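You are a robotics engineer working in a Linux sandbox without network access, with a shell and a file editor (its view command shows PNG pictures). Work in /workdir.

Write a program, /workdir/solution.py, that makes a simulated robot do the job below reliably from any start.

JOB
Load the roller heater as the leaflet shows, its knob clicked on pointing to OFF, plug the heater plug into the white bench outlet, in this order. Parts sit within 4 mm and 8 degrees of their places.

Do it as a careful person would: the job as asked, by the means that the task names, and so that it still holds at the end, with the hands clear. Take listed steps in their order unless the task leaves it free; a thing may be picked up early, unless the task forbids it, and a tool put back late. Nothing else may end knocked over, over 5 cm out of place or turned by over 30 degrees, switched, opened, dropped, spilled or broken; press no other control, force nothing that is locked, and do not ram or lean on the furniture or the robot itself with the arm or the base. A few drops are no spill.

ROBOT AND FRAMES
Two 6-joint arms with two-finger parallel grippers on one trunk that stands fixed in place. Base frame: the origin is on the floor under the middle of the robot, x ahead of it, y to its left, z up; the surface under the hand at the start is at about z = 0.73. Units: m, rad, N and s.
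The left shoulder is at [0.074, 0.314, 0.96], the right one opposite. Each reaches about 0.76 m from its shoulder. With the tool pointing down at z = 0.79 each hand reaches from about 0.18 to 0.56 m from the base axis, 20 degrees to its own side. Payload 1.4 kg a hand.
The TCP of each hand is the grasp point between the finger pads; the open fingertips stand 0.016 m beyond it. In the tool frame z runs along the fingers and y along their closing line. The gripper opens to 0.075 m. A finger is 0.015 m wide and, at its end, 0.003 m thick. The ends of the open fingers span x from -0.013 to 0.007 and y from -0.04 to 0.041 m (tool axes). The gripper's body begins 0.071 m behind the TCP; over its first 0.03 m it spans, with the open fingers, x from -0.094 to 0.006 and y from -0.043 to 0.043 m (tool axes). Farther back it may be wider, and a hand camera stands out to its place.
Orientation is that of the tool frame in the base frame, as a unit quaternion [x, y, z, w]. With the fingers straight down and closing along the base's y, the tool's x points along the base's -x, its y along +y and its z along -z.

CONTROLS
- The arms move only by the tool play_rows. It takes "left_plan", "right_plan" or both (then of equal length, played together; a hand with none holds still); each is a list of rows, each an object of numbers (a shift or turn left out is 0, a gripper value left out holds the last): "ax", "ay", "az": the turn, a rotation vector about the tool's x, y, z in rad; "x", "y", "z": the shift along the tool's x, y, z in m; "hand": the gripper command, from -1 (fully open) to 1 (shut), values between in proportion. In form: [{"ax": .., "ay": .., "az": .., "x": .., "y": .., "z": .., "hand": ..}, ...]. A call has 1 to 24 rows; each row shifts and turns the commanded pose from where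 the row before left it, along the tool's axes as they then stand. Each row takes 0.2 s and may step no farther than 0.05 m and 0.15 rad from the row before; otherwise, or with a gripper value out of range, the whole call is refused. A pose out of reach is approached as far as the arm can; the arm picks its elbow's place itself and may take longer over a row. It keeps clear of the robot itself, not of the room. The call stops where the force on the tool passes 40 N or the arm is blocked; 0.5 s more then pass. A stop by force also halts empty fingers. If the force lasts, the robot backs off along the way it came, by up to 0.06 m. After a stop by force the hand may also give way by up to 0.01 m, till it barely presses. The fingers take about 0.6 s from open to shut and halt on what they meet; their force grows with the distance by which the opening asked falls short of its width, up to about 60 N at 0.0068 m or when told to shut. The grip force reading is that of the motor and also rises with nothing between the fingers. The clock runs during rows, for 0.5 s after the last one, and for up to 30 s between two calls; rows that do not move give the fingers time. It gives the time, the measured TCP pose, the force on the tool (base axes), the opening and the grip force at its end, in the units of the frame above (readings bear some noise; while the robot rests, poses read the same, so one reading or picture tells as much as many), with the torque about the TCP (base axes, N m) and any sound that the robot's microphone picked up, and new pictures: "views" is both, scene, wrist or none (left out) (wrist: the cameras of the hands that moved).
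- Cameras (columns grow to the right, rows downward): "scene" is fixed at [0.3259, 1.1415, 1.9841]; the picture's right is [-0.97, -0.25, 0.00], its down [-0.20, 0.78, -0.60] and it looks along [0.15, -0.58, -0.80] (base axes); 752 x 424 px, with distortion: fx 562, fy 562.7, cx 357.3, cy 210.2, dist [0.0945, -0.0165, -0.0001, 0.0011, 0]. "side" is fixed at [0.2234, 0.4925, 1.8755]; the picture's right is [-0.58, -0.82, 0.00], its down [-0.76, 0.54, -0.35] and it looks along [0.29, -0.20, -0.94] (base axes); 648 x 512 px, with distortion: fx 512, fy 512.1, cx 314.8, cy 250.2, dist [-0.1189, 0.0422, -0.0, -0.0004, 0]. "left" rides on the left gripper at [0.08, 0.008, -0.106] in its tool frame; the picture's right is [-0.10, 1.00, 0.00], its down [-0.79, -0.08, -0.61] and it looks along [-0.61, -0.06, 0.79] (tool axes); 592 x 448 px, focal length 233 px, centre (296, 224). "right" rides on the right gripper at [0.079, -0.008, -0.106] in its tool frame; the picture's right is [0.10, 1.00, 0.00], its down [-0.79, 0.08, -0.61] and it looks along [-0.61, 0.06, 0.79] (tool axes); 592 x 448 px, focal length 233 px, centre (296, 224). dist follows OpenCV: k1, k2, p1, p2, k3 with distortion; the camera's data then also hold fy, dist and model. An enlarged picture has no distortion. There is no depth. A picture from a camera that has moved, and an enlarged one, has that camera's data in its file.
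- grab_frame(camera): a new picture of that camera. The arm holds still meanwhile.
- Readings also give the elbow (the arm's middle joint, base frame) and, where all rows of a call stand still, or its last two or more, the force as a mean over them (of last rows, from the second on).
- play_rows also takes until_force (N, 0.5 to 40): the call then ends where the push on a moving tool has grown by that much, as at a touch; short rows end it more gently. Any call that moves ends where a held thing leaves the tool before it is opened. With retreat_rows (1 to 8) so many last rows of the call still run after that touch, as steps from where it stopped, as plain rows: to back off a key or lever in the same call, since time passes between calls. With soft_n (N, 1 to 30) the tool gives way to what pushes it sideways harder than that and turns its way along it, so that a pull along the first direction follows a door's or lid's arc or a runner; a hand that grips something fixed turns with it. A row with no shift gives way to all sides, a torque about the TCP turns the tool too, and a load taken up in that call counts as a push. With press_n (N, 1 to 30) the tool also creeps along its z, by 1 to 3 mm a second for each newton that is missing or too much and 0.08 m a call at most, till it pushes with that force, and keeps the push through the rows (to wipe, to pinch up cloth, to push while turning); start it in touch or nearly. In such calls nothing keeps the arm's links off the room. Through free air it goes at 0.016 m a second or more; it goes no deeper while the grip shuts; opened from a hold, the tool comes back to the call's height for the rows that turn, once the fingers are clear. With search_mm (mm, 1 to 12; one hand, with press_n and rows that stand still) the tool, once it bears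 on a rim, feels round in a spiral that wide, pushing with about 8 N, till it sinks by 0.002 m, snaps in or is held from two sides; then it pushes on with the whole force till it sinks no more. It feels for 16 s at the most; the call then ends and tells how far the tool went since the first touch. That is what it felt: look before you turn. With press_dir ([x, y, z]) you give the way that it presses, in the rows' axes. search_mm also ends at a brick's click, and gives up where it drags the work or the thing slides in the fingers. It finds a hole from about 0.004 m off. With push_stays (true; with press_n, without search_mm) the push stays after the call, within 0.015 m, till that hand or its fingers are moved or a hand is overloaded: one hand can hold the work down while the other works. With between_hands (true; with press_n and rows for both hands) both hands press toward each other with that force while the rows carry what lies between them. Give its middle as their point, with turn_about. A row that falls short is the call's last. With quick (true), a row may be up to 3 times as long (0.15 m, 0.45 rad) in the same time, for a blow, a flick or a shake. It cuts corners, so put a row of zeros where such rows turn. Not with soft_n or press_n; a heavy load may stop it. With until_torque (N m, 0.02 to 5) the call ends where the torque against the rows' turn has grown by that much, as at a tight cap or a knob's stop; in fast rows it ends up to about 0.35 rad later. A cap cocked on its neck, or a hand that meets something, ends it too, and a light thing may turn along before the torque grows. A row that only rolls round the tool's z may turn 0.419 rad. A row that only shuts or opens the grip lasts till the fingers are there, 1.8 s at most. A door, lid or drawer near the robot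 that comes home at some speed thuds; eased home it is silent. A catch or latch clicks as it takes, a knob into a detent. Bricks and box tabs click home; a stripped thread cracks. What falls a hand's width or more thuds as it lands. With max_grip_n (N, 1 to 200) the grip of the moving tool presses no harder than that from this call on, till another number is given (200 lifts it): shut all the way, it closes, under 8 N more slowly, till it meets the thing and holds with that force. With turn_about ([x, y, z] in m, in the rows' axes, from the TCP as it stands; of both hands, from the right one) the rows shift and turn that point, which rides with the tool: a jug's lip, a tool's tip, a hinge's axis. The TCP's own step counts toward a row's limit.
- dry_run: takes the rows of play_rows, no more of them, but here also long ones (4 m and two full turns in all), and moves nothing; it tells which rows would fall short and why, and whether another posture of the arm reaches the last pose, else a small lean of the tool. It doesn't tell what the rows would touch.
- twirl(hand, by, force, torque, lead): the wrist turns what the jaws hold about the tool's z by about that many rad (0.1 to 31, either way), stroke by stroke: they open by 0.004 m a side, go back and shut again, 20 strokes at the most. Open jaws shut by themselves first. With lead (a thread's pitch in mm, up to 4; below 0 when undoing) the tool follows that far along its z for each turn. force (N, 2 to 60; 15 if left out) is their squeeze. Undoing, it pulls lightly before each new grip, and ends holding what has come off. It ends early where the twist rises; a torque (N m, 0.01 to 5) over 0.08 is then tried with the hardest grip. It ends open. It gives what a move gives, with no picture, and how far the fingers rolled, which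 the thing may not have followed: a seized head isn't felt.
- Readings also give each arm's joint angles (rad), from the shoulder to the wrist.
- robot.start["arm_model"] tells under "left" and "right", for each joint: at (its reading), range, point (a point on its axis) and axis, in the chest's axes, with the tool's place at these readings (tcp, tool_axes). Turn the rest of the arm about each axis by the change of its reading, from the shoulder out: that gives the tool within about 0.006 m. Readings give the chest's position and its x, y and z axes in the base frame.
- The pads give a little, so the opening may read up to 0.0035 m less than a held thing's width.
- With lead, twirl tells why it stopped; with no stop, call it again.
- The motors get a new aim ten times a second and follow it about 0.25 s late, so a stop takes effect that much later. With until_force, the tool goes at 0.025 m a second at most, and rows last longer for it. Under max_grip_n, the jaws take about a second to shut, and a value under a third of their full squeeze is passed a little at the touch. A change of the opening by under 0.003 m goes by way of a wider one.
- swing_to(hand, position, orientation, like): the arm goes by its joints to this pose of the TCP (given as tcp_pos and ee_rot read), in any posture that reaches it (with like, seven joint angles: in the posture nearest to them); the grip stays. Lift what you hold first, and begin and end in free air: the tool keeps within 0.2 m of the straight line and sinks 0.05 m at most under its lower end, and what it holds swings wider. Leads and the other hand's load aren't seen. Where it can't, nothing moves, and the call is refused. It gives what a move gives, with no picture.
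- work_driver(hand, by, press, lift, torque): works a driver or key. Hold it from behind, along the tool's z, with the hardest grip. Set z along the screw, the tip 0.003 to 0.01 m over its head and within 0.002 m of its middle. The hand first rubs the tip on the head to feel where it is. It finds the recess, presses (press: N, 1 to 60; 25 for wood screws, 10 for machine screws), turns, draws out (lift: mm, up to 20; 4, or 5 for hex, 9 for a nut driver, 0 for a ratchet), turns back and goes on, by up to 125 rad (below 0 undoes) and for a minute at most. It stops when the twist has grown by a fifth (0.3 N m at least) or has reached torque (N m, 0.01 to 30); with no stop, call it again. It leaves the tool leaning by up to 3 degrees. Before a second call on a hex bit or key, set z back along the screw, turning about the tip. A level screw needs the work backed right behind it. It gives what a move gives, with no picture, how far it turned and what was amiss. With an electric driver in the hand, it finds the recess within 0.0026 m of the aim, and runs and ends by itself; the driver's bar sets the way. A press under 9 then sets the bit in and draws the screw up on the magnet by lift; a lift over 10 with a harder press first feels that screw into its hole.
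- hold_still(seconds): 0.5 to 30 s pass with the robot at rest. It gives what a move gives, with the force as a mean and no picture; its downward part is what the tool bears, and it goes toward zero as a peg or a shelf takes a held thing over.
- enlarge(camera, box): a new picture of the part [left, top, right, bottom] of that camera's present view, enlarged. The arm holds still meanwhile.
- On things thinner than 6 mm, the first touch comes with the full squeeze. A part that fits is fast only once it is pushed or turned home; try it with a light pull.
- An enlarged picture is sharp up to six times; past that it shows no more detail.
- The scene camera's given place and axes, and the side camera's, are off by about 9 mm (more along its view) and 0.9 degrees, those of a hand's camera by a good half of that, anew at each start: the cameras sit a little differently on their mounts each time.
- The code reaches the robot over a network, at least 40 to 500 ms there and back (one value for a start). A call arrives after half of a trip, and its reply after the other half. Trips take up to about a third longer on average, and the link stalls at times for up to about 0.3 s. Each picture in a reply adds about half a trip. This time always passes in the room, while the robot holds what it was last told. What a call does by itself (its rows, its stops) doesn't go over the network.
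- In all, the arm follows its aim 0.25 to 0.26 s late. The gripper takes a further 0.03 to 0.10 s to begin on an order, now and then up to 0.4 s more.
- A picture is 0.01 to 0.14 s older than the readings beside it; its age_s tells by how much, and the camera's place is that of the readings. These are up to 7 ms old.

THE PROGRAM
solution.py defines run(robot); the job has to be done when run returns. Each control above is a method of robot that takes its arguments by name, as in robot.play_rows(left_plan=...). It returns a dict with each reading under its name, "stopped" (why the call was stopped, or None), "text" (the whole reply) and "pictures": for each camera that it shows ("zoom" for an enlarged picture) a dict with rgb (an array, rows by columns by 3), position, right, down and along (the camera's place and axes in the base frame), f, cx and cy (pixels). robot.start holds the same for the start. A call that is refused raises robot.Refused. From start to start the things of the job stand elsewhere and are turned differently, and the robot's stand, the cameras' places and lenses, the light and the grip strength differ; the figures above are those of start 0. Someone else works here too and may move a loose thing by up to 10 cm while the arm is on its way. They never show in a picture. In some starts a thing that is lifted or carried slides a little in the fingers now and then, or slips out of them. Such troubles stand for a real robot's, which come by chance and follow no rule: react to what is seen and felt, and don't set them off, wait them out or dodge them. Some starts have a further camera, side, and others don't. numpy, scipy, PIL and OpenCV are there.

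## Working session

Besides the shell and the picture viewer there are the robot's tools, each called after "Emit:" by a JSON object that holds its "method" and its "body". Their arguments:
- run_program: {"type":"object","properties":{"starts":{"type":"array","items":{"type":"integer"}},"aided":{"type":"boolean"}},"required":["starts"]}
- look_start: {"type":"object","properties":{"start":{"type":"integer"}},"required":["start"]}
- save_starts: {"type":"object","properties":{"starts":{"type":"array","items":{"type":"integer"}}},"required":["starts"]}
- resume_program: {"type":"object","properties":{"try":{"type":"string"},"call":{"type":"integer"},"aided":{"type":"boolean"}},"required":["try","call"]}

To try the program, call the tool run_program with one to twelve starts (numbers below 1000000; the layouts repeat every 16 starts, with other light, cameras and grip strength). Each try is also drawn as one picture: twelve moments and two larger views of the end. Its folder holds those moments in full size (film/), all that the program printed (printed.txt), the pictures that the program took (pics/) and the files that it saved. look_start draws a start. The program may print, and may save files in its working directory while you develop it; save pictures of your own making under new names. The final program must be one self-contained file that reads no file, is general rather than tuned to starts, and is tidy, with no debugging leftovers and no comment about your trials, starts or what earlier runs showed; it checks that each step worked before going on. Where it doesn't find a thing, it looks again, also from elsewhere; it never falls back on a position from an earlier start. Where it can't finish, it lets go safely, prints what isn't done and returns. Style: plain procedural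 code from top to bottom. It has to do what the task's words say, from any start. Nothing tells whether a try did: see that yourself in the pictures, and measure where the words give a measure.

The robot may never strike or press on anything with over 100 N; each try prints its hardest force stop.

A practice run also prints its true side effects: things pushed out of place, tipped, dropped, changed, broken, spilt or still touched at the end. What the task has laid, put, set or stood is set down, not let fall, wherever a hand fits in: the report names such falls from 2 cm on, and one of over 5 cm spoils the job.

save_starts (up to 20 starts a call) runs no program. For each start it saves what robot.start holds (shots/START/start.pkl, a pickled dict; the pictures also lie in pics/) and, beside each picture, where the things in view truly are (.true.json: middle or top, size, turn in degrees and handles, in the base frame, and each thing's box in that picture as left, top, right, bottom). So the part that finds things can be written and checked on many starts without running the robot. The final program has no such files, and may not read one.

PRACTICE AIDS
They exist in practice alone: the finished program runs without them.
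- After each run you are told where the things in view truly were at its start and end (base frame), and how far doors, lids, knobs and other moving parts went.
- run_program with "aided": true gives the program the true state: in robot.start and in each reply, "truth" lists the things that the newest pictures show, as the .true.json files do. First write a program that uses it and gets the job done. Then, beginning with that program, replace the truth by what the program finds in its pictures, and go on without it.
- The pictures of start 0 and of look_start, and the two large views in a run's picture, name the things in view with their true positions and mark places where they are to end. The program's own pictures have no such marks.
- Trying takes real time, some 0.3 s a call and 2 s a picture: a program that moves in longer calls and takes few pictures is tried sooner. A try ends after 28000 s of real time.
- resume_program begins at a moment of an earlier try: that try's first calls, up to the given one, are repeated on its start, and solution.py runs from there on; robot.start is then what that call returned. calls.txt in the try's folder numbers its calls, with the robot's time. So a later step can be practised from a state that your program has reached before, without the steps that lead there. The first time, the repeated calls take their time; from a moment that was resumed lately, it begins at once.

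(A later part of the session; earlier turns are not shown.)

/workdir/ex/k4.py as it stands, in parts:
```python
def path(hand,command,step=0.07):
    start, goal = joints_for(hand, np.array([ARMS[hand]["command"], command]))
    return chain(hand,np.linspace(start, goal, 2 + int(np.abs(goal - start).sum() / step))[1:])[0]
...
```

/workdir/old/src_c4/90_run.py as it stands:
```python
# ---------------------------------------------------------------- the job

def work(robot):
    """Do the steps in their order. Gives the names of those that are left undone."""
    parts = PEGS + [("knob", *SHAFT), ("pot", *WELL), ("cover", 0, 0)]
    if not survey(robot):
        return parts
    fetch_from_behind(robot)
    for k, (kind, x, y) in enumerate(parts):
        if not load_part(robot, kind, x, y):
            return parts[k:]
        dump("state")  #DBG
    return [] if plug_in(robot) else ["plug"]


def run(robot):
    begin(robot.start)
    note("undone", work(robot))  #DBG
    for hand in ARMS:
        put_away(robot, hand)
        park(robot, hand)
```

```bash
cd /workdir && cp solution.py old/final_v2.py && cp -r src old/src_c9 && cat src/10_base.py src/20_arm.py src/25_shapes.py
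```

```text
"""Load the roller heater as its leaflet shows and plug it into the bench outlet.

The arms' readings are several millimetres and degrees off, so both arms are first calibrated by looking at
the heater with their hand cameras. Everything else is found in hand-camera pictures too: first roughly, by
colour in a picture laid flat on a level plane, then exactly, by fitting the edges of a simple model.
Poses are 4 x 4 matrices in the base frame; lengths are in metres and angles in radians.
"""
import cv2
import numpy as np
from scipy.spatial.transform import Rotation

AXES = np.eye(3)
UP = AXES[2]
DEGREE = np.pi / 180
BENCH_Z = 0.73

ARMS = {}     # per hand: commanded pose, latest readings, calibration and what it carries
WORLD = {}    # what has been found: the heater, the outlet and the loose things


# ---------------------------------------------------------------- geometry

def unit(v):
    v = np.asarray(v, float)
    return v / np.maximum(np.linalg.norm(v, axis=-1, keepdims=True), 1e-12)


def wrapped(angle):
    return (angle + np.pi) % (2 * np.pi) - np.pi


def pose_at(place=(0, 0, 0), turn=(0, 0, 0)):
    pose = np.eye(4)
    pose[:3, :3] = cv2.Rodrigues(np.array(turn, float))[0]
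    pose[:3, 3] = place
    return pose


def inverse(pose):
    return np.linalg.inv(pose)


def carried(pose, points):
    """Points given in the frame of one or many poses, in the outer frame."""
    return np.asarray(points, float) @ np.swapaxes(pose[..., :3, :3], -1, -2) + (
        pose[..., None, :3, 3] if np.ndim(points) > 1 else pose[..., :3, 3])


def shifted(pose, shift):
    result = np.array(pose)
    result[..., :3, 3] += shift
    return result


def nudged(pose, change):
    """The pose shifted by change[:3] and turned about its own origin by change[3:], in base axes."""
    result = pose_at(pose[:3, 3] + change[:3], change[3:])
    result[:3, :3] = result[:3, :3] @ pose[:3, :3]
    return result


def change_to(goal, pose):
    """The change that nudges pose to goal; works on many poses at once."""
    turn = goal[..., :3, :3] @ np.swapaxes(pose[..., :3, :3], -1, -2)
    return np.concatenate([goal[..., :3, 3] - pose[..., :3, 3], Rotation.from_matrix(turn).as_rotvec()], -1)


def yaw_of(pose):
    return np.arctan2(pose[1, 0], pose[0, 0])


def upright(pose):
    return pose[2, 2] > 0.9


def tool_pose(place, heading, pitch, roll=0.0):
    """Fingers down, leaning by pitch toward heading; the hand camera then stands on the far side from it."""
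    angles = np.stack(np.broadcast_arrays(heading, np.pi - np.asarray(pitch), roll), -1)
    pose = np.zeros(angles.shape[:-1] + (4, 4))
    pose[..., :3, :3] = Rotation.from_euler("ZYZ", angles).as_matrix()
    pose[..., :3, 3] = place
    pose[..., 3, 3] = 1
    return pose


def combinations(*choices):
    return [grid.ravel() for grid in np.meshgrid(*choices, indexing="ij")]


def straight(start, goal, step=0.03, turn_step=0.1):
    """Poses along the straight way to goal, without the start."""
    change = change_to(goal, start)
    count = int(np.ceil(max(np.linalg.norm(change[:3]) / step, np.linalg.norm(change[3:]) / turn_step, 1e-3)))
    return np.array([nudged(start, change * (k + 1) / count) for k in range(count)])


# ---------------------------------------------------------------- the arms' kinematics

SHOULDER = {"left": np.array([0.06, 0.3, 0.96]), "right": np.array([0.06, -0.3, 0.96])}
SHOULDER_OUT, UPPER_ARM, FOREARM, FOREARM_BEND, WRIST_LINK = 0.02, 0.264, 0.25224, 0.2402, 0.074
STRAIGHT_ELBOW = np.pi - FOREARM_BEND
TOOL_LENGTH, TOOL_SIDE = 0.1663, 0.044
JOINT_LOW = np.array([-1.45, -1.40, 0.25, -1.45, -1.45, -1.96])
JOINT_HIGH = np.array([1.45, 1.95, 2.75, 1.45, 1.45, 1.96])
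STIFFNESS = np.array([78, 78, 78, 9.5, 9.5, 9.5])
WRIST_BEND = 0.2    # how far a wrist joint may be commanded past where it is held
LINK_WEIGHTS = np.array([11.8, 9.8, 4.4, 3.9, 6.9])
COVER_WEIGHT = 1.4    # newtons; the other things are too light to bend the arm


def chain(hand, joints):
    """The tool's pose and the torque of gravity about each joint, for one or many sets of joint angles."""
    swing, lift, elbow, nod, side, roll = (joints[..., k, None] for k in range(6))
    out = np.cos(swing) * [1, 0, 0] + np.sin(swing) * [0, 1, 0]
    across = np.cos(swing) * [0, 1, 0] - np.sin(swing) * [1, 0, 0]
    fore = elbow - lift - np.pi / 2
    wrist = np.cos(fore - nod) * out + np.sin(fore - nod) * UP
    normal = np.sin(fore - nod) * out - np.cos(fore - nod) * UP
    z = np.cos(side) * wrist + np.sin(side) * across
    sideways = np.cos(side) * across - np.sin(side) * wrist
    x = np.cos(roll) * normal + np.sin(roll) * sideways
    y = np.cos(roll) * sideways - np.sin(roll) * normal
    at_lift = SHOULDER[hand] + SHOULDER_OUT * out
    at_elbow = at_lift + UPPER_ARM * (np.sin(lift) * out + np.cos(lift) * UP)
    at_nod = at_elbow + FOREARM * (np.cos(fore + FOREARM_BEND) * out + np.sin(fore + FOREARM_BEND) * UP)
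    at_side = at_nod + WRIST_LINK * wrist
    tcp = at_side + TOOL_LENGTH * z + TOOL_SIDE * x
    pose = np.zeros(joints.shape[:-1] + (4, 4))
    pose[..., :3, :] = np.stack([x, y, z, tcp], -1)
    pose[..., 3, 3] = 1
    centres = [(at_lift + at_elbow) / 2, (at_elbow + at_nod) / 2, (at_nod + at_side) / 2, at_side + 0.04 * z,
               at_side + 0.07 * z]
    hinges = [(at_lift, across), (at_elbow, -across), (at_nod, across), (at_side, -normal), (at_side, z)]
    torques = np.zeros(joints.shape)
    for k, (place, axis) in enumerate(hinges):
        lever = sum(weight * (centre - place) for weight, centre in zip(LINK_WEIGHTS[k:], centres[k:]))
        torques[..., k + 1] = lever[..., 0] * axis[..., 1] - lever[..., 1] * axis[..., 0]
    return pose, torques


def joints_for(hand, pose):
    """Joint angles for one or many tool poses; beyond reach, those of the stretched arm."""
    x, z = pose[..., :3, 0], pose[..., :3, 2]
    wrist = pose[..., :3, 3] - TOOL_LENGTH * z - TOOL_SIDE * x - SHOULDER[hand]
    swing = np.arctan2(wrist[..., 1], wrist[..., 0])
    x_out, z_out = (v[..., 0] * np.cos(swing) + v[..., 1] * np.sin(swing) for v in (x, z))
    x_across, z_across = (v[..., 1] * np.cos(swing) - v[..., 0] * np.sin(swing) for v in (x, z))
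    side = np.arcsin(np.clip(z_across, -1, 1))
    slope = np.arctan2(z[..., 2], z_out)
    roll = np.arctan2(x_across / np.maximum(np.cos(side), 1e-6), x_out * np.sin(slope) - x[..., 2] * np.cos(slope))
    out = np.hypot(wrist[..., 0], wrist[..., 1]) - SHOULDER_OUT - WRIST_LINK * np.cos(slope)
    height = wrist[..., 2] - WRIST_LINK * np.sin(slope)
    span = np.clip(np.hypot(out, height), 0.02, UPPER_ARM + FOREARM - 1e-9)
    lift = np.pi / 2 - np.arctan2(height, out) - np.arccos(
        (UPPER_ARM ** 2 + span ** 2 - FOREARM ** 2) / (2 * UPPER_ARM * span))
    elbow = np.arccos((UPPER_ARM ** 2 + FOREARM ** 2 - span ** 2) / (2 * UPPER_ARM * FOREARM)) - FOREARM_BEND
    return np.stack([swing, lift, elbow, wrapped(elbow - lift - np.pi / 2 - slope), side, roll], -1)


def joint_errors(hand, joints, errors):
    """True less read joint angles: a fixed offset and a sag under the arm's own weight."""
    return errors[:6] + errors[6:12] * chain(hand, joints)[1]


def trunk_pose(errors):
    """How the trunk truly stands: a little lower than read, and leaning."""
    chest = pose_at(SHOULDER["left"][2] * UP)
    return nudged(chest, np.r_[0, 0, errors[18:21], 0]) @ inverse(chest)


def true_pose(hand, read, errors=None):
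    errors = ARMS[hand]["errors"] if errors is None else errors
    joints = joints_for(hand, read)
    return trunk_pose(errors) @ chain(hand, joints + joint_errors(hand, joints, errors))[0]


def true_joints(hand, pose):
    return joints_for(hand, inverse(trunk_pose(ARMS[hand]["errors"])) @ pose)


def read_joints(hand, pose):
    """What the joints read when the tool truly has this pose."""
    joints = true_joints(hand, pose)
    return joints - joint_errors(hand, joints, ARMS[hand]["errors"])


def joint_room(hand, pose):
    """How far the joint nearest to its limit is from it; below zero out of reach or too near the robot's body."""
    joints = read_joints(hand, pose)
    camera = carried(chain(hand, joints)[0], ARMS[hand]["mount"][:3, 3])
    room = np.minimum(np.minimum(joints - JOINT_LOW, JOINT_HIGH - joints).min(-1),
                      15 * (camera[..., 0] - np.where(camera[..., 2] < 0.88, 0.194, 0.162)))
    return np.where(true_joints(hand, pose)[..., 2] > STRAIGHT_ELBOW - 0.01, -1.0, room)


def bends_at(hand, joints, offset):
    """How far each soft joint gives way to one newton along each axis, at a place that rides with the tool."""
    places = (chain(hand, joints[..., None, :] + np.vstack([np.zeros(6), 1e-6 * np.eye(6)]))[0] @ offset)[..., :3, 3]
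    return (places[..., 1:, :] - places[..., :1, :]) / 1e-6 / STIFFNESS[:, None]


def weight_in(hand):
    load = ARMS[hand]["load"]
    return COVER_WEIGHT if load is not None and load["kind"] == "cover" else 0.0


def command_for(hand, pose):
    """The command that brings the tool truly to one or many poses, with the load that it carries."""
    joints = read_joints(hand, pose)
    if weight_in(hand):
        joints = joints + weight_in(hand) * bends_at(hand, joints, ARMS[hand]["load"]["offset"])[..., 2]
    return chain(hand, joints)[0]


def tool_of(hand):
    """The tool's true pose now."""
    return true_pose(hand, ARMS[hand]["read"])


def azimuth(hand, place):
    return np.arctan2(place[1] - SHOULDER[hand][1], place[0] - SHOULDER[hand][0])


# ---------------------------------------------------------------- shapes

# Sections of a finger: height along the tool's z, the x of its back edge, its thickness.
FINGER = [(0.016, -0.005, 0.003), (-0.003, -0.018, 0.005), (-0.058, -0.07, 0.026)]
FINGERTIP = (0.005, 0.0016, 0.016)

# The heater's frame: on the bench under the middle of the dark plate, x to the back row, y away from the knob.
PLATE_X, PLATE_Y, PLATE_Z = 0.0799, 0.1109, 0.04
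BODY_X, BODY_Y, BODY_Z, BAND_Z = 0.092, (-0.188, 0.122), 0.0362, 0.0216
WELL, WELL_RADIUS = (0.045, -0.151), 0.0205
SHAFT, SHAFT_TOP = (-0.045, -0.151), 0.048
PEG_TOP = 0.0895
LEAFLET = (0.08, 0.23, 0, BENCH_Z + 0.3, (0.29, 0.2))    # the room that is kept free for its stand
ROWS = {"large": {"x": 0.049, "count": 4, "pitch": 0.055, "peg": 0.0115, "tip": 0.0089},
        "medium": {"x": -0.005, "count": 4, "pitch": 0.055, "peg": 0.0085, "tip": 0.006},
        "small": {"x": -0.052, "count": 5, "pitch": 0.043, "peg": 0.006, "tip": 0.0035}}
PEGS = [(kind, row["x"], (k - (row["count"] - 1) / 2) * row["pitch"])
        for kind, row in ROWS.items() for k in range(row["count"])]
# Where the foot of each part comes to rest, and how far above that it first meets the heater.
SEAT_Z = {"large": 0.042, "medium": 0.042, "small": 0.042, "knob": BODY_Z, "pot": BAND_Z, "cover": BODY_Z}
ENTRY = {"large": 0.0475, "medium": 0.0475, "small": 0.0475, "knob": 0.01, "pot": 0.015, "cover": 0.068,
         "plug": 0.021}


def heater_edges(eye):
    plate = rectangle(-PLATE_X, PLATE_X, -PLATE_Y, PLATE_Y, PLATE_Z, 0.006, (24, 16), 1)
    plate[facing(plate, eye), 2] = BODY_Z
    body = rectangle(-BODY_X, BODY_X, *BODY_Y, BODY_Z, 0.015, (28, 16), -1)
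    body[facing(body, eye), 2] = BAND_Z
    rows = [plate, body, ring([*WELL, BODY_Z], WELL_RADIUS, 16, 1)]
    for kind, x, y in PEGS:
        rows += [flanks(x, y, ROWS[kind]["peg"], PLATE_Z + 0.012, PEG_TOP - 0.008, eye, 4),
                 ring([x, y, PEG_TOP], ROWS[kind]["tip"], 10)]
    rows = np.vstack(rows)
    pegs = [(x, y, ROWS[kind]["peg"], PLATE_Z, PEG_TOP) for kind, x, y in PEGS]
    return rows[~behind_posts(rows[:, :3], eye, pegs)]


# Round things, each in a frame at the middle of its foot: radius and height.
ROUND = {"large": (0.0187, 0.062), "medium": (0.0148, 0.062), "small": (0.0118, 0.062),
         "pot": (0.02, 0.044), "knob": (0.015, 0.018)}
POINTER, POINTER_WIDE, POINTER_Z = (0.0018, 0.0141), 0.00174, 0.01845


def round_edges(kind, eye):
    radius, height = ROUND[kind]
    top, foot = ring([0, 0, height - 0.0007], radius - 0.0001, 28), ring([0, 0, 0.0003], radius - 0.0001, 28)
    rows = [top[facing(top, eye) == (eye[2] < height)], foot[facing(foot, eye) == (eye[2] > 0)]]
    aside = np.hypot(eye[0], eye[1])
    if aside > 1.5 * radius and kind in ROWS:
        rows += [flanks(0, 0, radius - 0.00122, 0.008, height - 0.008, eye, 12)]
        rows += [flanks(0, 0, radius, z + 0.001, z + 0.003, eye, 2) for z in (0, height - 0.004)]
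    elif aside > 1.5 * radius:
        rows.append(flanks(0, 0, radius, 0.002, height - 0.002, eye, 12 if kind == "pot" else 8))
    if eye[2] > height + (0.35 * aside if kind in ROWS else 0.01):
        rows.append(ring([0, 0, height], 0.004, 10, -1) if kind in ROWS else
                    ring([0, 0, height], 0.0166, 18, -1) if kind == "pot" else
                    rectangle(*POINTER, -POINTER_WIDE, POINTER_WIDE, POINTER_Z, 0.0005, (2, 10), -1))
    return np.vstack(rows)


# The cover's frame is at the middle of its foot, with y along the handle: half sizes of the box and the handle.
COVER, HANDLE = (0.0851, 0.1164, 0.039), (0.0077, 0.0348, 0.0097)
HANDLE_Z = 0.0884


def handle_edges(eye):
    """The handle's outline, about its own middle."""
    return box_outline((0, 0, 0), HANDLE, 0.0037, eye, (4, 14, 6), -1)


def cover_edges(eye):
    """The whole cover's outline, about the middle of the handle."""
    box = box_outline((0, 0, COVER[2] - HANDLE_Z), COVER, 0.006, eye, (16, 20, 8), -1)
    return np.vstack([box[~behind_box(box, eye, (0, 0, 0), HANDLE)], handle_edges(eye)])


# The frames of the outlet and the plug meet when it is plugged in: z out of the outlet, x toward the round pin.
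OUTLET_Z, OUTLET_PLATE, OUTLET_BASE, OUTLET_RING = 0.036, 0.04, 0.06, 0.025
ROUND_PIN, BLADES = (0.0079, 0.0), [(-0.004, -0.00635), (-0.004, 0.00635)]
PLUG = (0.0138, 0.0128, 0.01485)    # half sizes of the body
PIN_LENGTH, BLADE_LENGTH = 0.021, 0.0162


def outlet_edges(eye):
    return np.vstack([ring([0, 0, 0], OUTLET_RING, 32, 1), ring([*ROUND_PIN, 0], 0.0028, 12, 1),
                      box_outline((0, 0, -0.004), (OUTLET_PLATE, OUTLET_PLATE, 0.004), 0.002, eye, (10, 10, 1))] +
                     [rectangle(x - 0.0038, x + 0.0038, y - 0.0013, y + 0.0013, 0, 0.0002, (1, 5), 1)
                      for x, y in BLADES])


def plug_body_edges(eye):
    return box_outline((0, 0, PLUG[2]), PLUG, 0.0035, eye, (10, 10, 10), 1)


def behind_plug(rows, eye):
    return behind_box(rows, eye, (0, 0, PLUG[2]), PLUG)


def filled_outlet_edges(eye):
    rows = np.vstack([outlet_edges(eye), ring([0, 0, 0], OUTLET_RING, 31, 1)])
    return rows[~behind_plug(rows, eye) & (np.hypot(rows[:, 0], rows[:, 1]) > PLUG[0])]


def plug_edges(eye):
    pins = np.vstack([flanks(*ROUND_PIN, 0.00235, 0.002 - PIN_LENGTH, -0.001, eye, 8)] +
                     [box_outline((*blade, -BLADE_LENGTH / 2), (0.0032, 0.0007, BLADE_LENGTH / 2), 0.0002, eye, (2, 0, 4))
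                      for blade in BLADES])
    return np.vstack([plug_body_edges(eye), pins[~behind_plug(pins, eye)]])


LEAN = 9 * DEGREE    # a round thing that is let go leaning so far rights itself
COUNTS = {"large": 4, "medium": 4, "small": 5, "pot": 1, "knob": 1, "cover": 1, "outlet": 1, "plug": 1}


def turned_over(kind):
    """The pose that swaps the two ends of a round thing."""
    return pose_at(ROUND[kind][1] * UP, (np.pi, 0, 0))


def resting_poses(kind):
    """The ways in which a thing can rest on the bench, with its middle over the origin; the usual way first."""
    on_its_side = pose_at(turn=(0, -np.pi / 2, 0))
    if kind == "plug":
        return [shifted(on_its_side @ pose_at((0, 0, -PLUG[2]), k * np.pi / 2 * UP), PLUG[k % 2] * UP) for k in range(4)]
    if kind == "cover":
        return [pose_at()]
    radius, height = ROUND[kind]
    leaning = pose_at(radius * np.sin(LEAN) * UP, (0, LEAN, 0))
    return [pose_at(), leaning, shifted(on_its_side, (height / 2, 0, radius)), turned_over(kind)]


def model_of(kind):
    return {"outlet": outlet_edges, "plug": plug_edges}.get(kind, lambda eye: round_edges(kind, eye))
```

View /workdir/runs/046_start612/film.png

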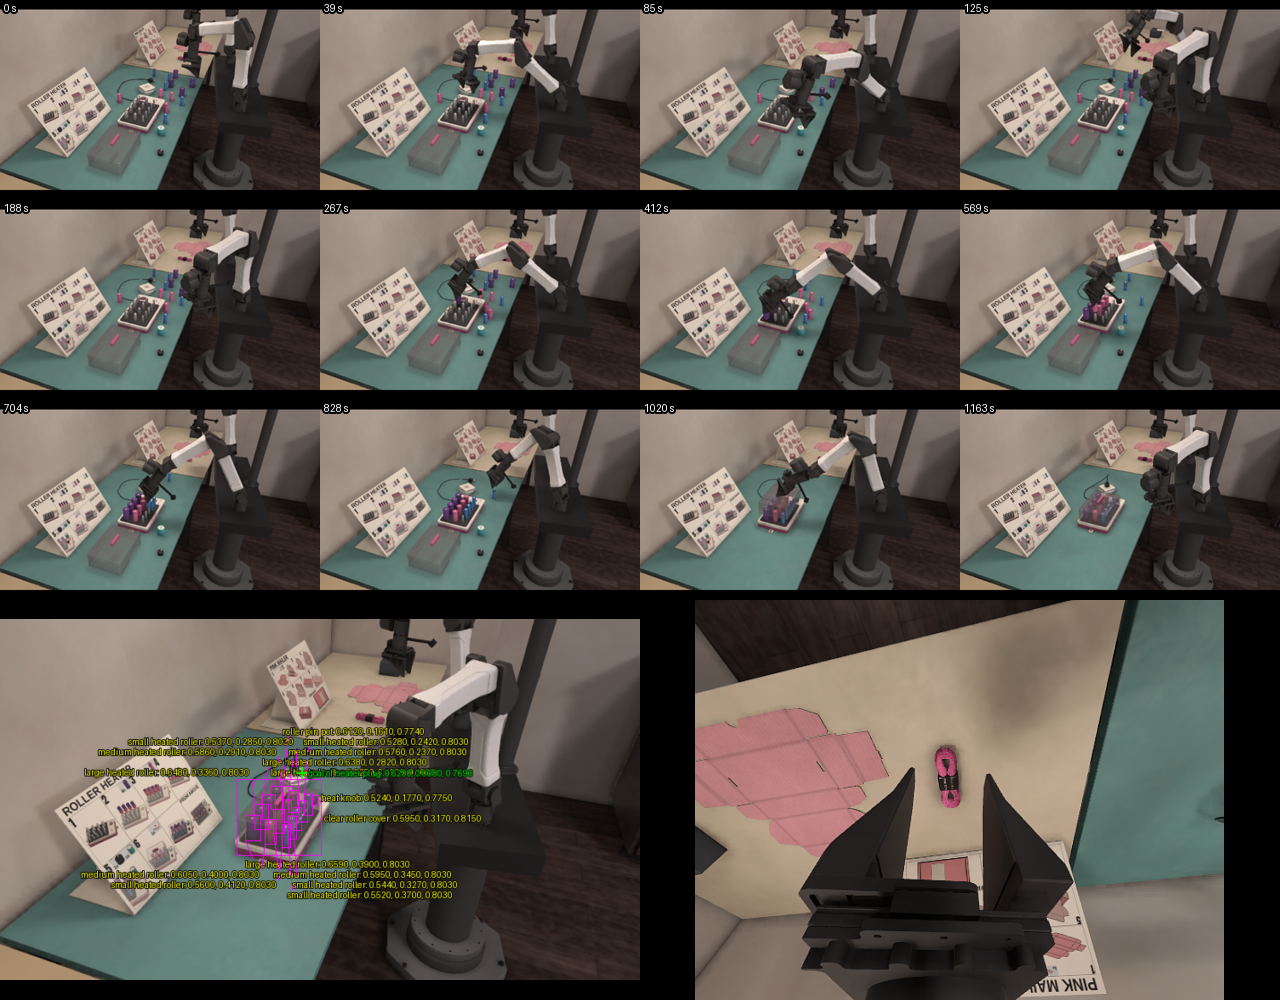

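```bash
cd /workdir && ls runs/046_start612 runs/046_start612/film; ls runs/046_start612/pics | tail -8; tail -25 runs/046_start612/calls.txt | cut -c1-260; cat src/80_plug.py src/90_run.py
```

```text
runs/046_start612:
calls.txt
film
film.png
pics
printed.txt
solution.py

runs/046_start612/film:
00_0s.png
01_39s.png
02_85s.png
03_125s.png
04_188s.png
05_267s.png
06_412s.png
07_569s.png
08_704s.png
09_828s.png
10_1020s.png
11_1163s.png
571_zoom.json
571_zoom.png
574_zoom.json
574_zoom.png
587_zoom.json
587_zoom.png
602_zoom.json
602_zoom.png
522 1099.0 s play_rows
523 1102.6 s play_rows
524 1104.1 s play_rows
525 1110.1 s play_rows
526 1115.9 s play_rows
527 1117.5 s play_rows
528 1119.2 s hold_still
529 1119.7 s enlarge
530 1121.7 s play_rows
531 1123.7 s play_rows
532 1125.8 s play_rows
533 1127.6 s play_rows
534 1129.2 s play_rows
535 1131.0 s play_rows
536 1138.4 s play_rows
537 1139.5 s play_rows
538 1146.6 s play_rows
539 1147.8 s play_rows
540 1149.2 s play_rows
541 1151.8 s play_rows
542 1153.4 s hold_still
543 1153.9 s enlarge
544 1160.1 s play_rows
545 1161.9 s play_rows
546 1163.2 s swing_to
# ---------------------------------------------------------------- plugging in
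# The plug lies with its pins toward the robot, and no grasp that reaches it there can also reach the outlet.
# So one hand lifts it by the pins' end and passes it to the other, which holds it by the cord's end.

def backed(tool, distance):
    return shifted(tool, -distance * tool[..., :3, 2])


def plugging_grasp(hand, plug, offset):
    """The best grasp for plugging in that leaves room for a hand that holds the plug so, and its width.

    After each failed handover it keeps a little farther from that hand's fingers.
    """
    sideways, height = abs(offset[1, 1]) > 0.7, 0.0188 + 0.001 * min(plug.get("offers", 0), 3)
    heading, pitch = combinations((90, 270) if sideways else (0, 180), np.arange(38, 56, 2))
    table = grasp_table((0, 0, height), heading, pitch, 0, 0.0065, 2 * PLUG[0 if sideways else 1], np.abs(pitch - 42) / 20)
    rated = ratings_at(hand, plug, things_of("outlet")[0]["pose"], table["tool"], table["gap"])[1]
    k = (rated[:, 0] - table["dislike"]).argmax()
    return (table["tool"][k], table["width"][k]) if np.isfinite(rated[k, 0]) else (None, None)


def plug_lifter(plug, pose):
    """The rating and the hand for lifting the plug from this pose so that the other hand can plug it in."""
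    for hand in ("right", "left"):
        grasp = best_grasp(hand, plug, pose)
        if np.isfinite(grasp["rating"]) and plugging_grasp(other(hand), plug, inverse(grasp["hold"]))[0] is not None:
            return grasp["rating"], hand
    return -np.inf, None


def meeting_pose(giver, offset, grasp):
    """A pose of the plug in the air at which both hands are at ease, or None."""
    x, y, z = combinations((0.47, 0.52), (-0.08, -0.03, 0.02, 0.07), (0.9, 0.95))
    turns = tool_pose((0, 0, 0), *(angle * DEGREE for angle in combinations(
        np.arange(-90, 91, 10), np.arange(30, 101, 10), np.arange(-110, 111, 10))))
    poses = np.concatenate([shifted(turns, place) for place in np.c_[x, y, z]]) @ offset
    room = np.ones(len(poses))
    for hand, tool in ((other(giver), grasp), (giver, inverse(offset))):
        for distance in (0, 0.08):
            room = np.minimum(room, joint_room(hand, backed(poses @ tool, distance)))
            poses, room = poses[room > 0.03], room[room > 0.03]
            if not len(room):
                return None
        clear = clearance(poses @ tool, hand_points(hand, 0.045), obstacles())
        room = np.minimum(room, 20 * (clear - 0.015))
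    note("meeting", room.max(), poses[room.argmax()][:3, 3], poses[room.argmax()][:3, 2])  #DBG
    return poses[room.argmax()] if room.max() > 0 else None


def reach_for_plug(robot, taker, plug, grasp):
    """Bring the open fingers round the plug in the other hand, by sight. Tells whether they are there."""
    giver, pose = other(taker), plug["pose"]
    way_out = unit(0.5 * pose[:3, 2] - (pose @ grasp)[:3, 2])
    for distance in (0.05, 0.028):
        if not move(robot, taker, shifted(pose @ grasp, distance * way_out), 0.08):
            return False
        view = look(robot, taker, carried(pose, (0, 0, 0.005)), 0.04)
        mask_hand(view, tool_of(giver), ARMS[giver]["gap"])
        pose, share = fit_thing(view, "plug", pose, [0.004] * 3 + [0.02] * 3, 0.005, plug, enough=0.6)
        dump("over", view=view, pose=pose, kind="plug")  #DBG
        note("over", share, change_to(pose, plug["pose"]) * 1e3)  #DBG
        if share < 0.35 or ARMS[giver]["load"] is None:
            return False
    return settle(robot, taker, pose @ grasp, 0.002, 2, way_out)


def hand_over(robot, giver):
    """Pass the plug to the other hand, or lay it down again if that hand has no way to take it."""
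    plug, taker = ARMS[giver]["load"], other(giver)
    grasp, width = plugging_grasp(taker, plug, plug["offset"])
    plug["offers"] = plug.get("offers", 0) + 1
    pose = None if grasp is None else meeting_pose(giver, plug["offset"], grasp)
    if pose is None:
        put_away(robot, giver)
        return
    if not (travel(robot, giver, pose @ inverse(plug["offset"])) and look_at_load(robot, giver, 0.04)
            and travel(robot, taker, backed(plug["pose"] @ grasp, 0.08), width + 0.02)):
        return
    leaving = taker
    if reach_for_plug(robot, taker, plug, grasp) and abs(grip(robot, taker, GRIP_FORCE) - width + 0.0005) < 0.003:
        if ARMS[giver]["load"] is plug:
            ARMS[giver]["load"], ARMS[taker]["load"], leaving = None, plug, giver
            plug.update(offset=inverse(grasp), width=ARMS[taker]["gap"])
    note("taken", leaving, ARMS[taker]["gap"] * 1e3, ARMS[giver]["force"], ARMS[taker]["force"])  #DBG
    set_gap(robot, leaving, width + 0.02)
    move(robot, leaving, backed(tool_of(leaving), 0.08))
    park(robot, leaving)


def outlet_in(view):
    """The outlet's pose as this picture shows it, or None."""
    outlet = things_of("outlet")[0]
    pose, share = fit_thing(view, "outlet", outlet["pose"], [0.003] * 3 + [0.005, 0.005, 0.02], 0.004, enough=0.6)
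    dump("outlet", view=view, pose=pose, kind="outlet")  #DBG
    note("outlet", share, change_to(pose, outlet["pose"]) * 1e3)  #DBG
    return pose if share > 0.5 else None


def push_home(robot, hand):
    """Feel the held plug into the outlet, press it home and let go of it."""
    plug, outlet = ARMS[hand]["load"], things_of("outlet")[0]["pose"]
    grip(robot, hand, 200)
    if not travel(robot, hand, shifted(outlet @ inverse(plug["offset"]), 0.045 * UP)):
        return
    view = look_at_load(robot, hand, 0.066, outlet[:3, 3] + 0.033 * UP)
    seen = None if view is None else outlet_in(view)
    if seen is None:
        return
    tool = seen @ inverse(plug["offset"])
    if not (settle(robot, hand, shifted(tool, (PIN_LENGTH + 0.005) * UP)) and click_in(robot, hand, tool, PIN_LENGTH)):
        move(robot, hand, shifted(tool, 0.045 * UP))
    elif ARMS[hand]["load"] is plug:
        plug.update(pose=seen, state="placed", hand=hand)
        things_of("outlet")[0]["pose"] = seen
        ARMS[hand]["load"] = None
        set_gap(robot, hand, plug["width"] + 0.016)
        move(robot, hand, backed(tool_of(hand), 0.07), 0.08)


def plugged_in(robot, hand):
    """Look from low down whether the plug's dark body reaches down to the white face of the outlet."""
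    expected = things_of("outlet")[0]["pose"]
    foot, face = rectangle(-PLUG[0], PLUG[0], -PLUG[1], PLUG[1], 0.004, 0.005, (8, 8)), ring([0, 0, 0], 0.03, 16)
    for swing in (None, 0, -20):
        view = (look(robot, hand, expected[:3, 3], 0.07) if swing is None
                else look_from(robot, hand, expected[:3, 3], swing, 60, 0.2, 0, 0.07))
        if view is None:
            continue
        outlet, share = fit_or_seek(view, filled_outlet_edges, expected, [0.003] * 3 + [0.01, 0.01, 0.02], 0.004, ())
        front = foot[foot[:, 6:9] @ unit(carried(inverse(outlet), view["pose"][:3, 3])) > 0.4]
        dark, white = (sample(view["image"], project(view, carried(outlet, rows[:, :3]))).mean(1) for rows in (front, face))
        dump("plugged", view=view, pose=outlet, kind="outlet")  #DBG
        note("plugged", share, np.percentile(dark, 80) / np.median(white) if len(dark) else None)  #DBG
        if share > 0.4 and len(dark) and np.percentile(dark, 80) < 0.42 * np.median(white):
            return True
    return False


def plug_in(robot):
    """Put the plug into the outlet. Tells whether that worked."""
    for _ in range(16):
        holder = next((hand for hand, arm in ARMS.items() if arm["load"] is not None), None)
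        if holder is not None:
            by_cord_end = ARMS[holder]["load"]["offset"][2, 2] < 0
            (push_home if by_cord_end else hand_over)(robot, holder)
        elif things_of("plug", "placed"):
            if plugged_in(robot, things_of("plug")[0]["hand"]):
                return True
            forget(things_of("plug")[0])
        elif not (hands_free_and_found(robot, "outlet") and hands_free_and_found(robot, "plug")):
            return False
        else:
            plug = things_of("plug")[0]
            lifter = plug_lifter(plug, plug["pose"])[1]
            if lifter is not None:
                take(robot, lifter, plug)
            elif not relay(robot, plug, None):
                forget(plug)
        dump("state")  #DBG
    return False


# ---------------------------------------------------------------- the job

def work(robot, steps):
    """Do the steps in their order, taking each off the list once it is done."""
    if not survey(robot):
        return
    for _ in range(3):
        fetch_from_behind(robot)
    while steps:
        kind, *place = steps[0]
        if not (plug_in(robot) if kind == "plug" else load_part(robot, kind, *place)):
            return
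        steps.pop(0)
        dump("state")  #DBG


def run(robot):
    steps = PEGS + [("knob", *SHAFT), ("pot", *WELL), ("cover", 0, 0), ("plug",)]
    begin(robot.start)
    try:
        work(robot, steps)
    except Exception as error:    # whatever has gone wrong, the hands still have to be emptied and cleared
        note(__import__("traceback").format_exc())  #DBG
        print("Stopped early:", repr(error))
        for arm in ARMS.values():
            arm.update(command=arm["read"], unsure=True)
    for hand in ARMS:
        if not put_away(robot, hand):
            print(f"The {hand} hand found no place for what it holds.")
        park(robot, hand)
    names = [f"{kind} roller" if kind in ROWS else kind for kind, *_ in steps]
    print("Not in place: " + ", ".join(names) if names else "The heater is loaded and plugged in.")
```

```bash
cd /workdir && cat > lastpics.py <<'E'
import sys,glob,cv2,numpy as np,os
run=sys.argv[1]
ims=[]
for d in sorted(glob.glob(f'runs/{run}_start*')):
    ps=sorted(glob.glob(d+'/pics/*.png'),key=lambda p:int(os.path.basename(p).split('_')[0]))
    im=cv2.imread(ps[-1]); im=cv2.resize(im,(400,400*im.shape[0]//im.shape[1]))
    c=np.zeros((400,400,3),np.uint8); c[:min(400,im.shape[0])]=im[:400]
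    c=c[::-1,::-1].copy()
    cv2.putText(c,d.split('start')[1]+' '+os.path.basename(ps[-1]),(5,20),0,.6,(0,255,255),2); ims.append(c)
while len(ims)%4: ims.append(np.zeros_like(ims[0]))
cv2.imwrite('tmp/last.png',np.vstack([np.hstack(ims[i:i+4]) for i in range(0,len(ims),4)]))
E
python lastpics.py 046
```

```text
(no output)
```

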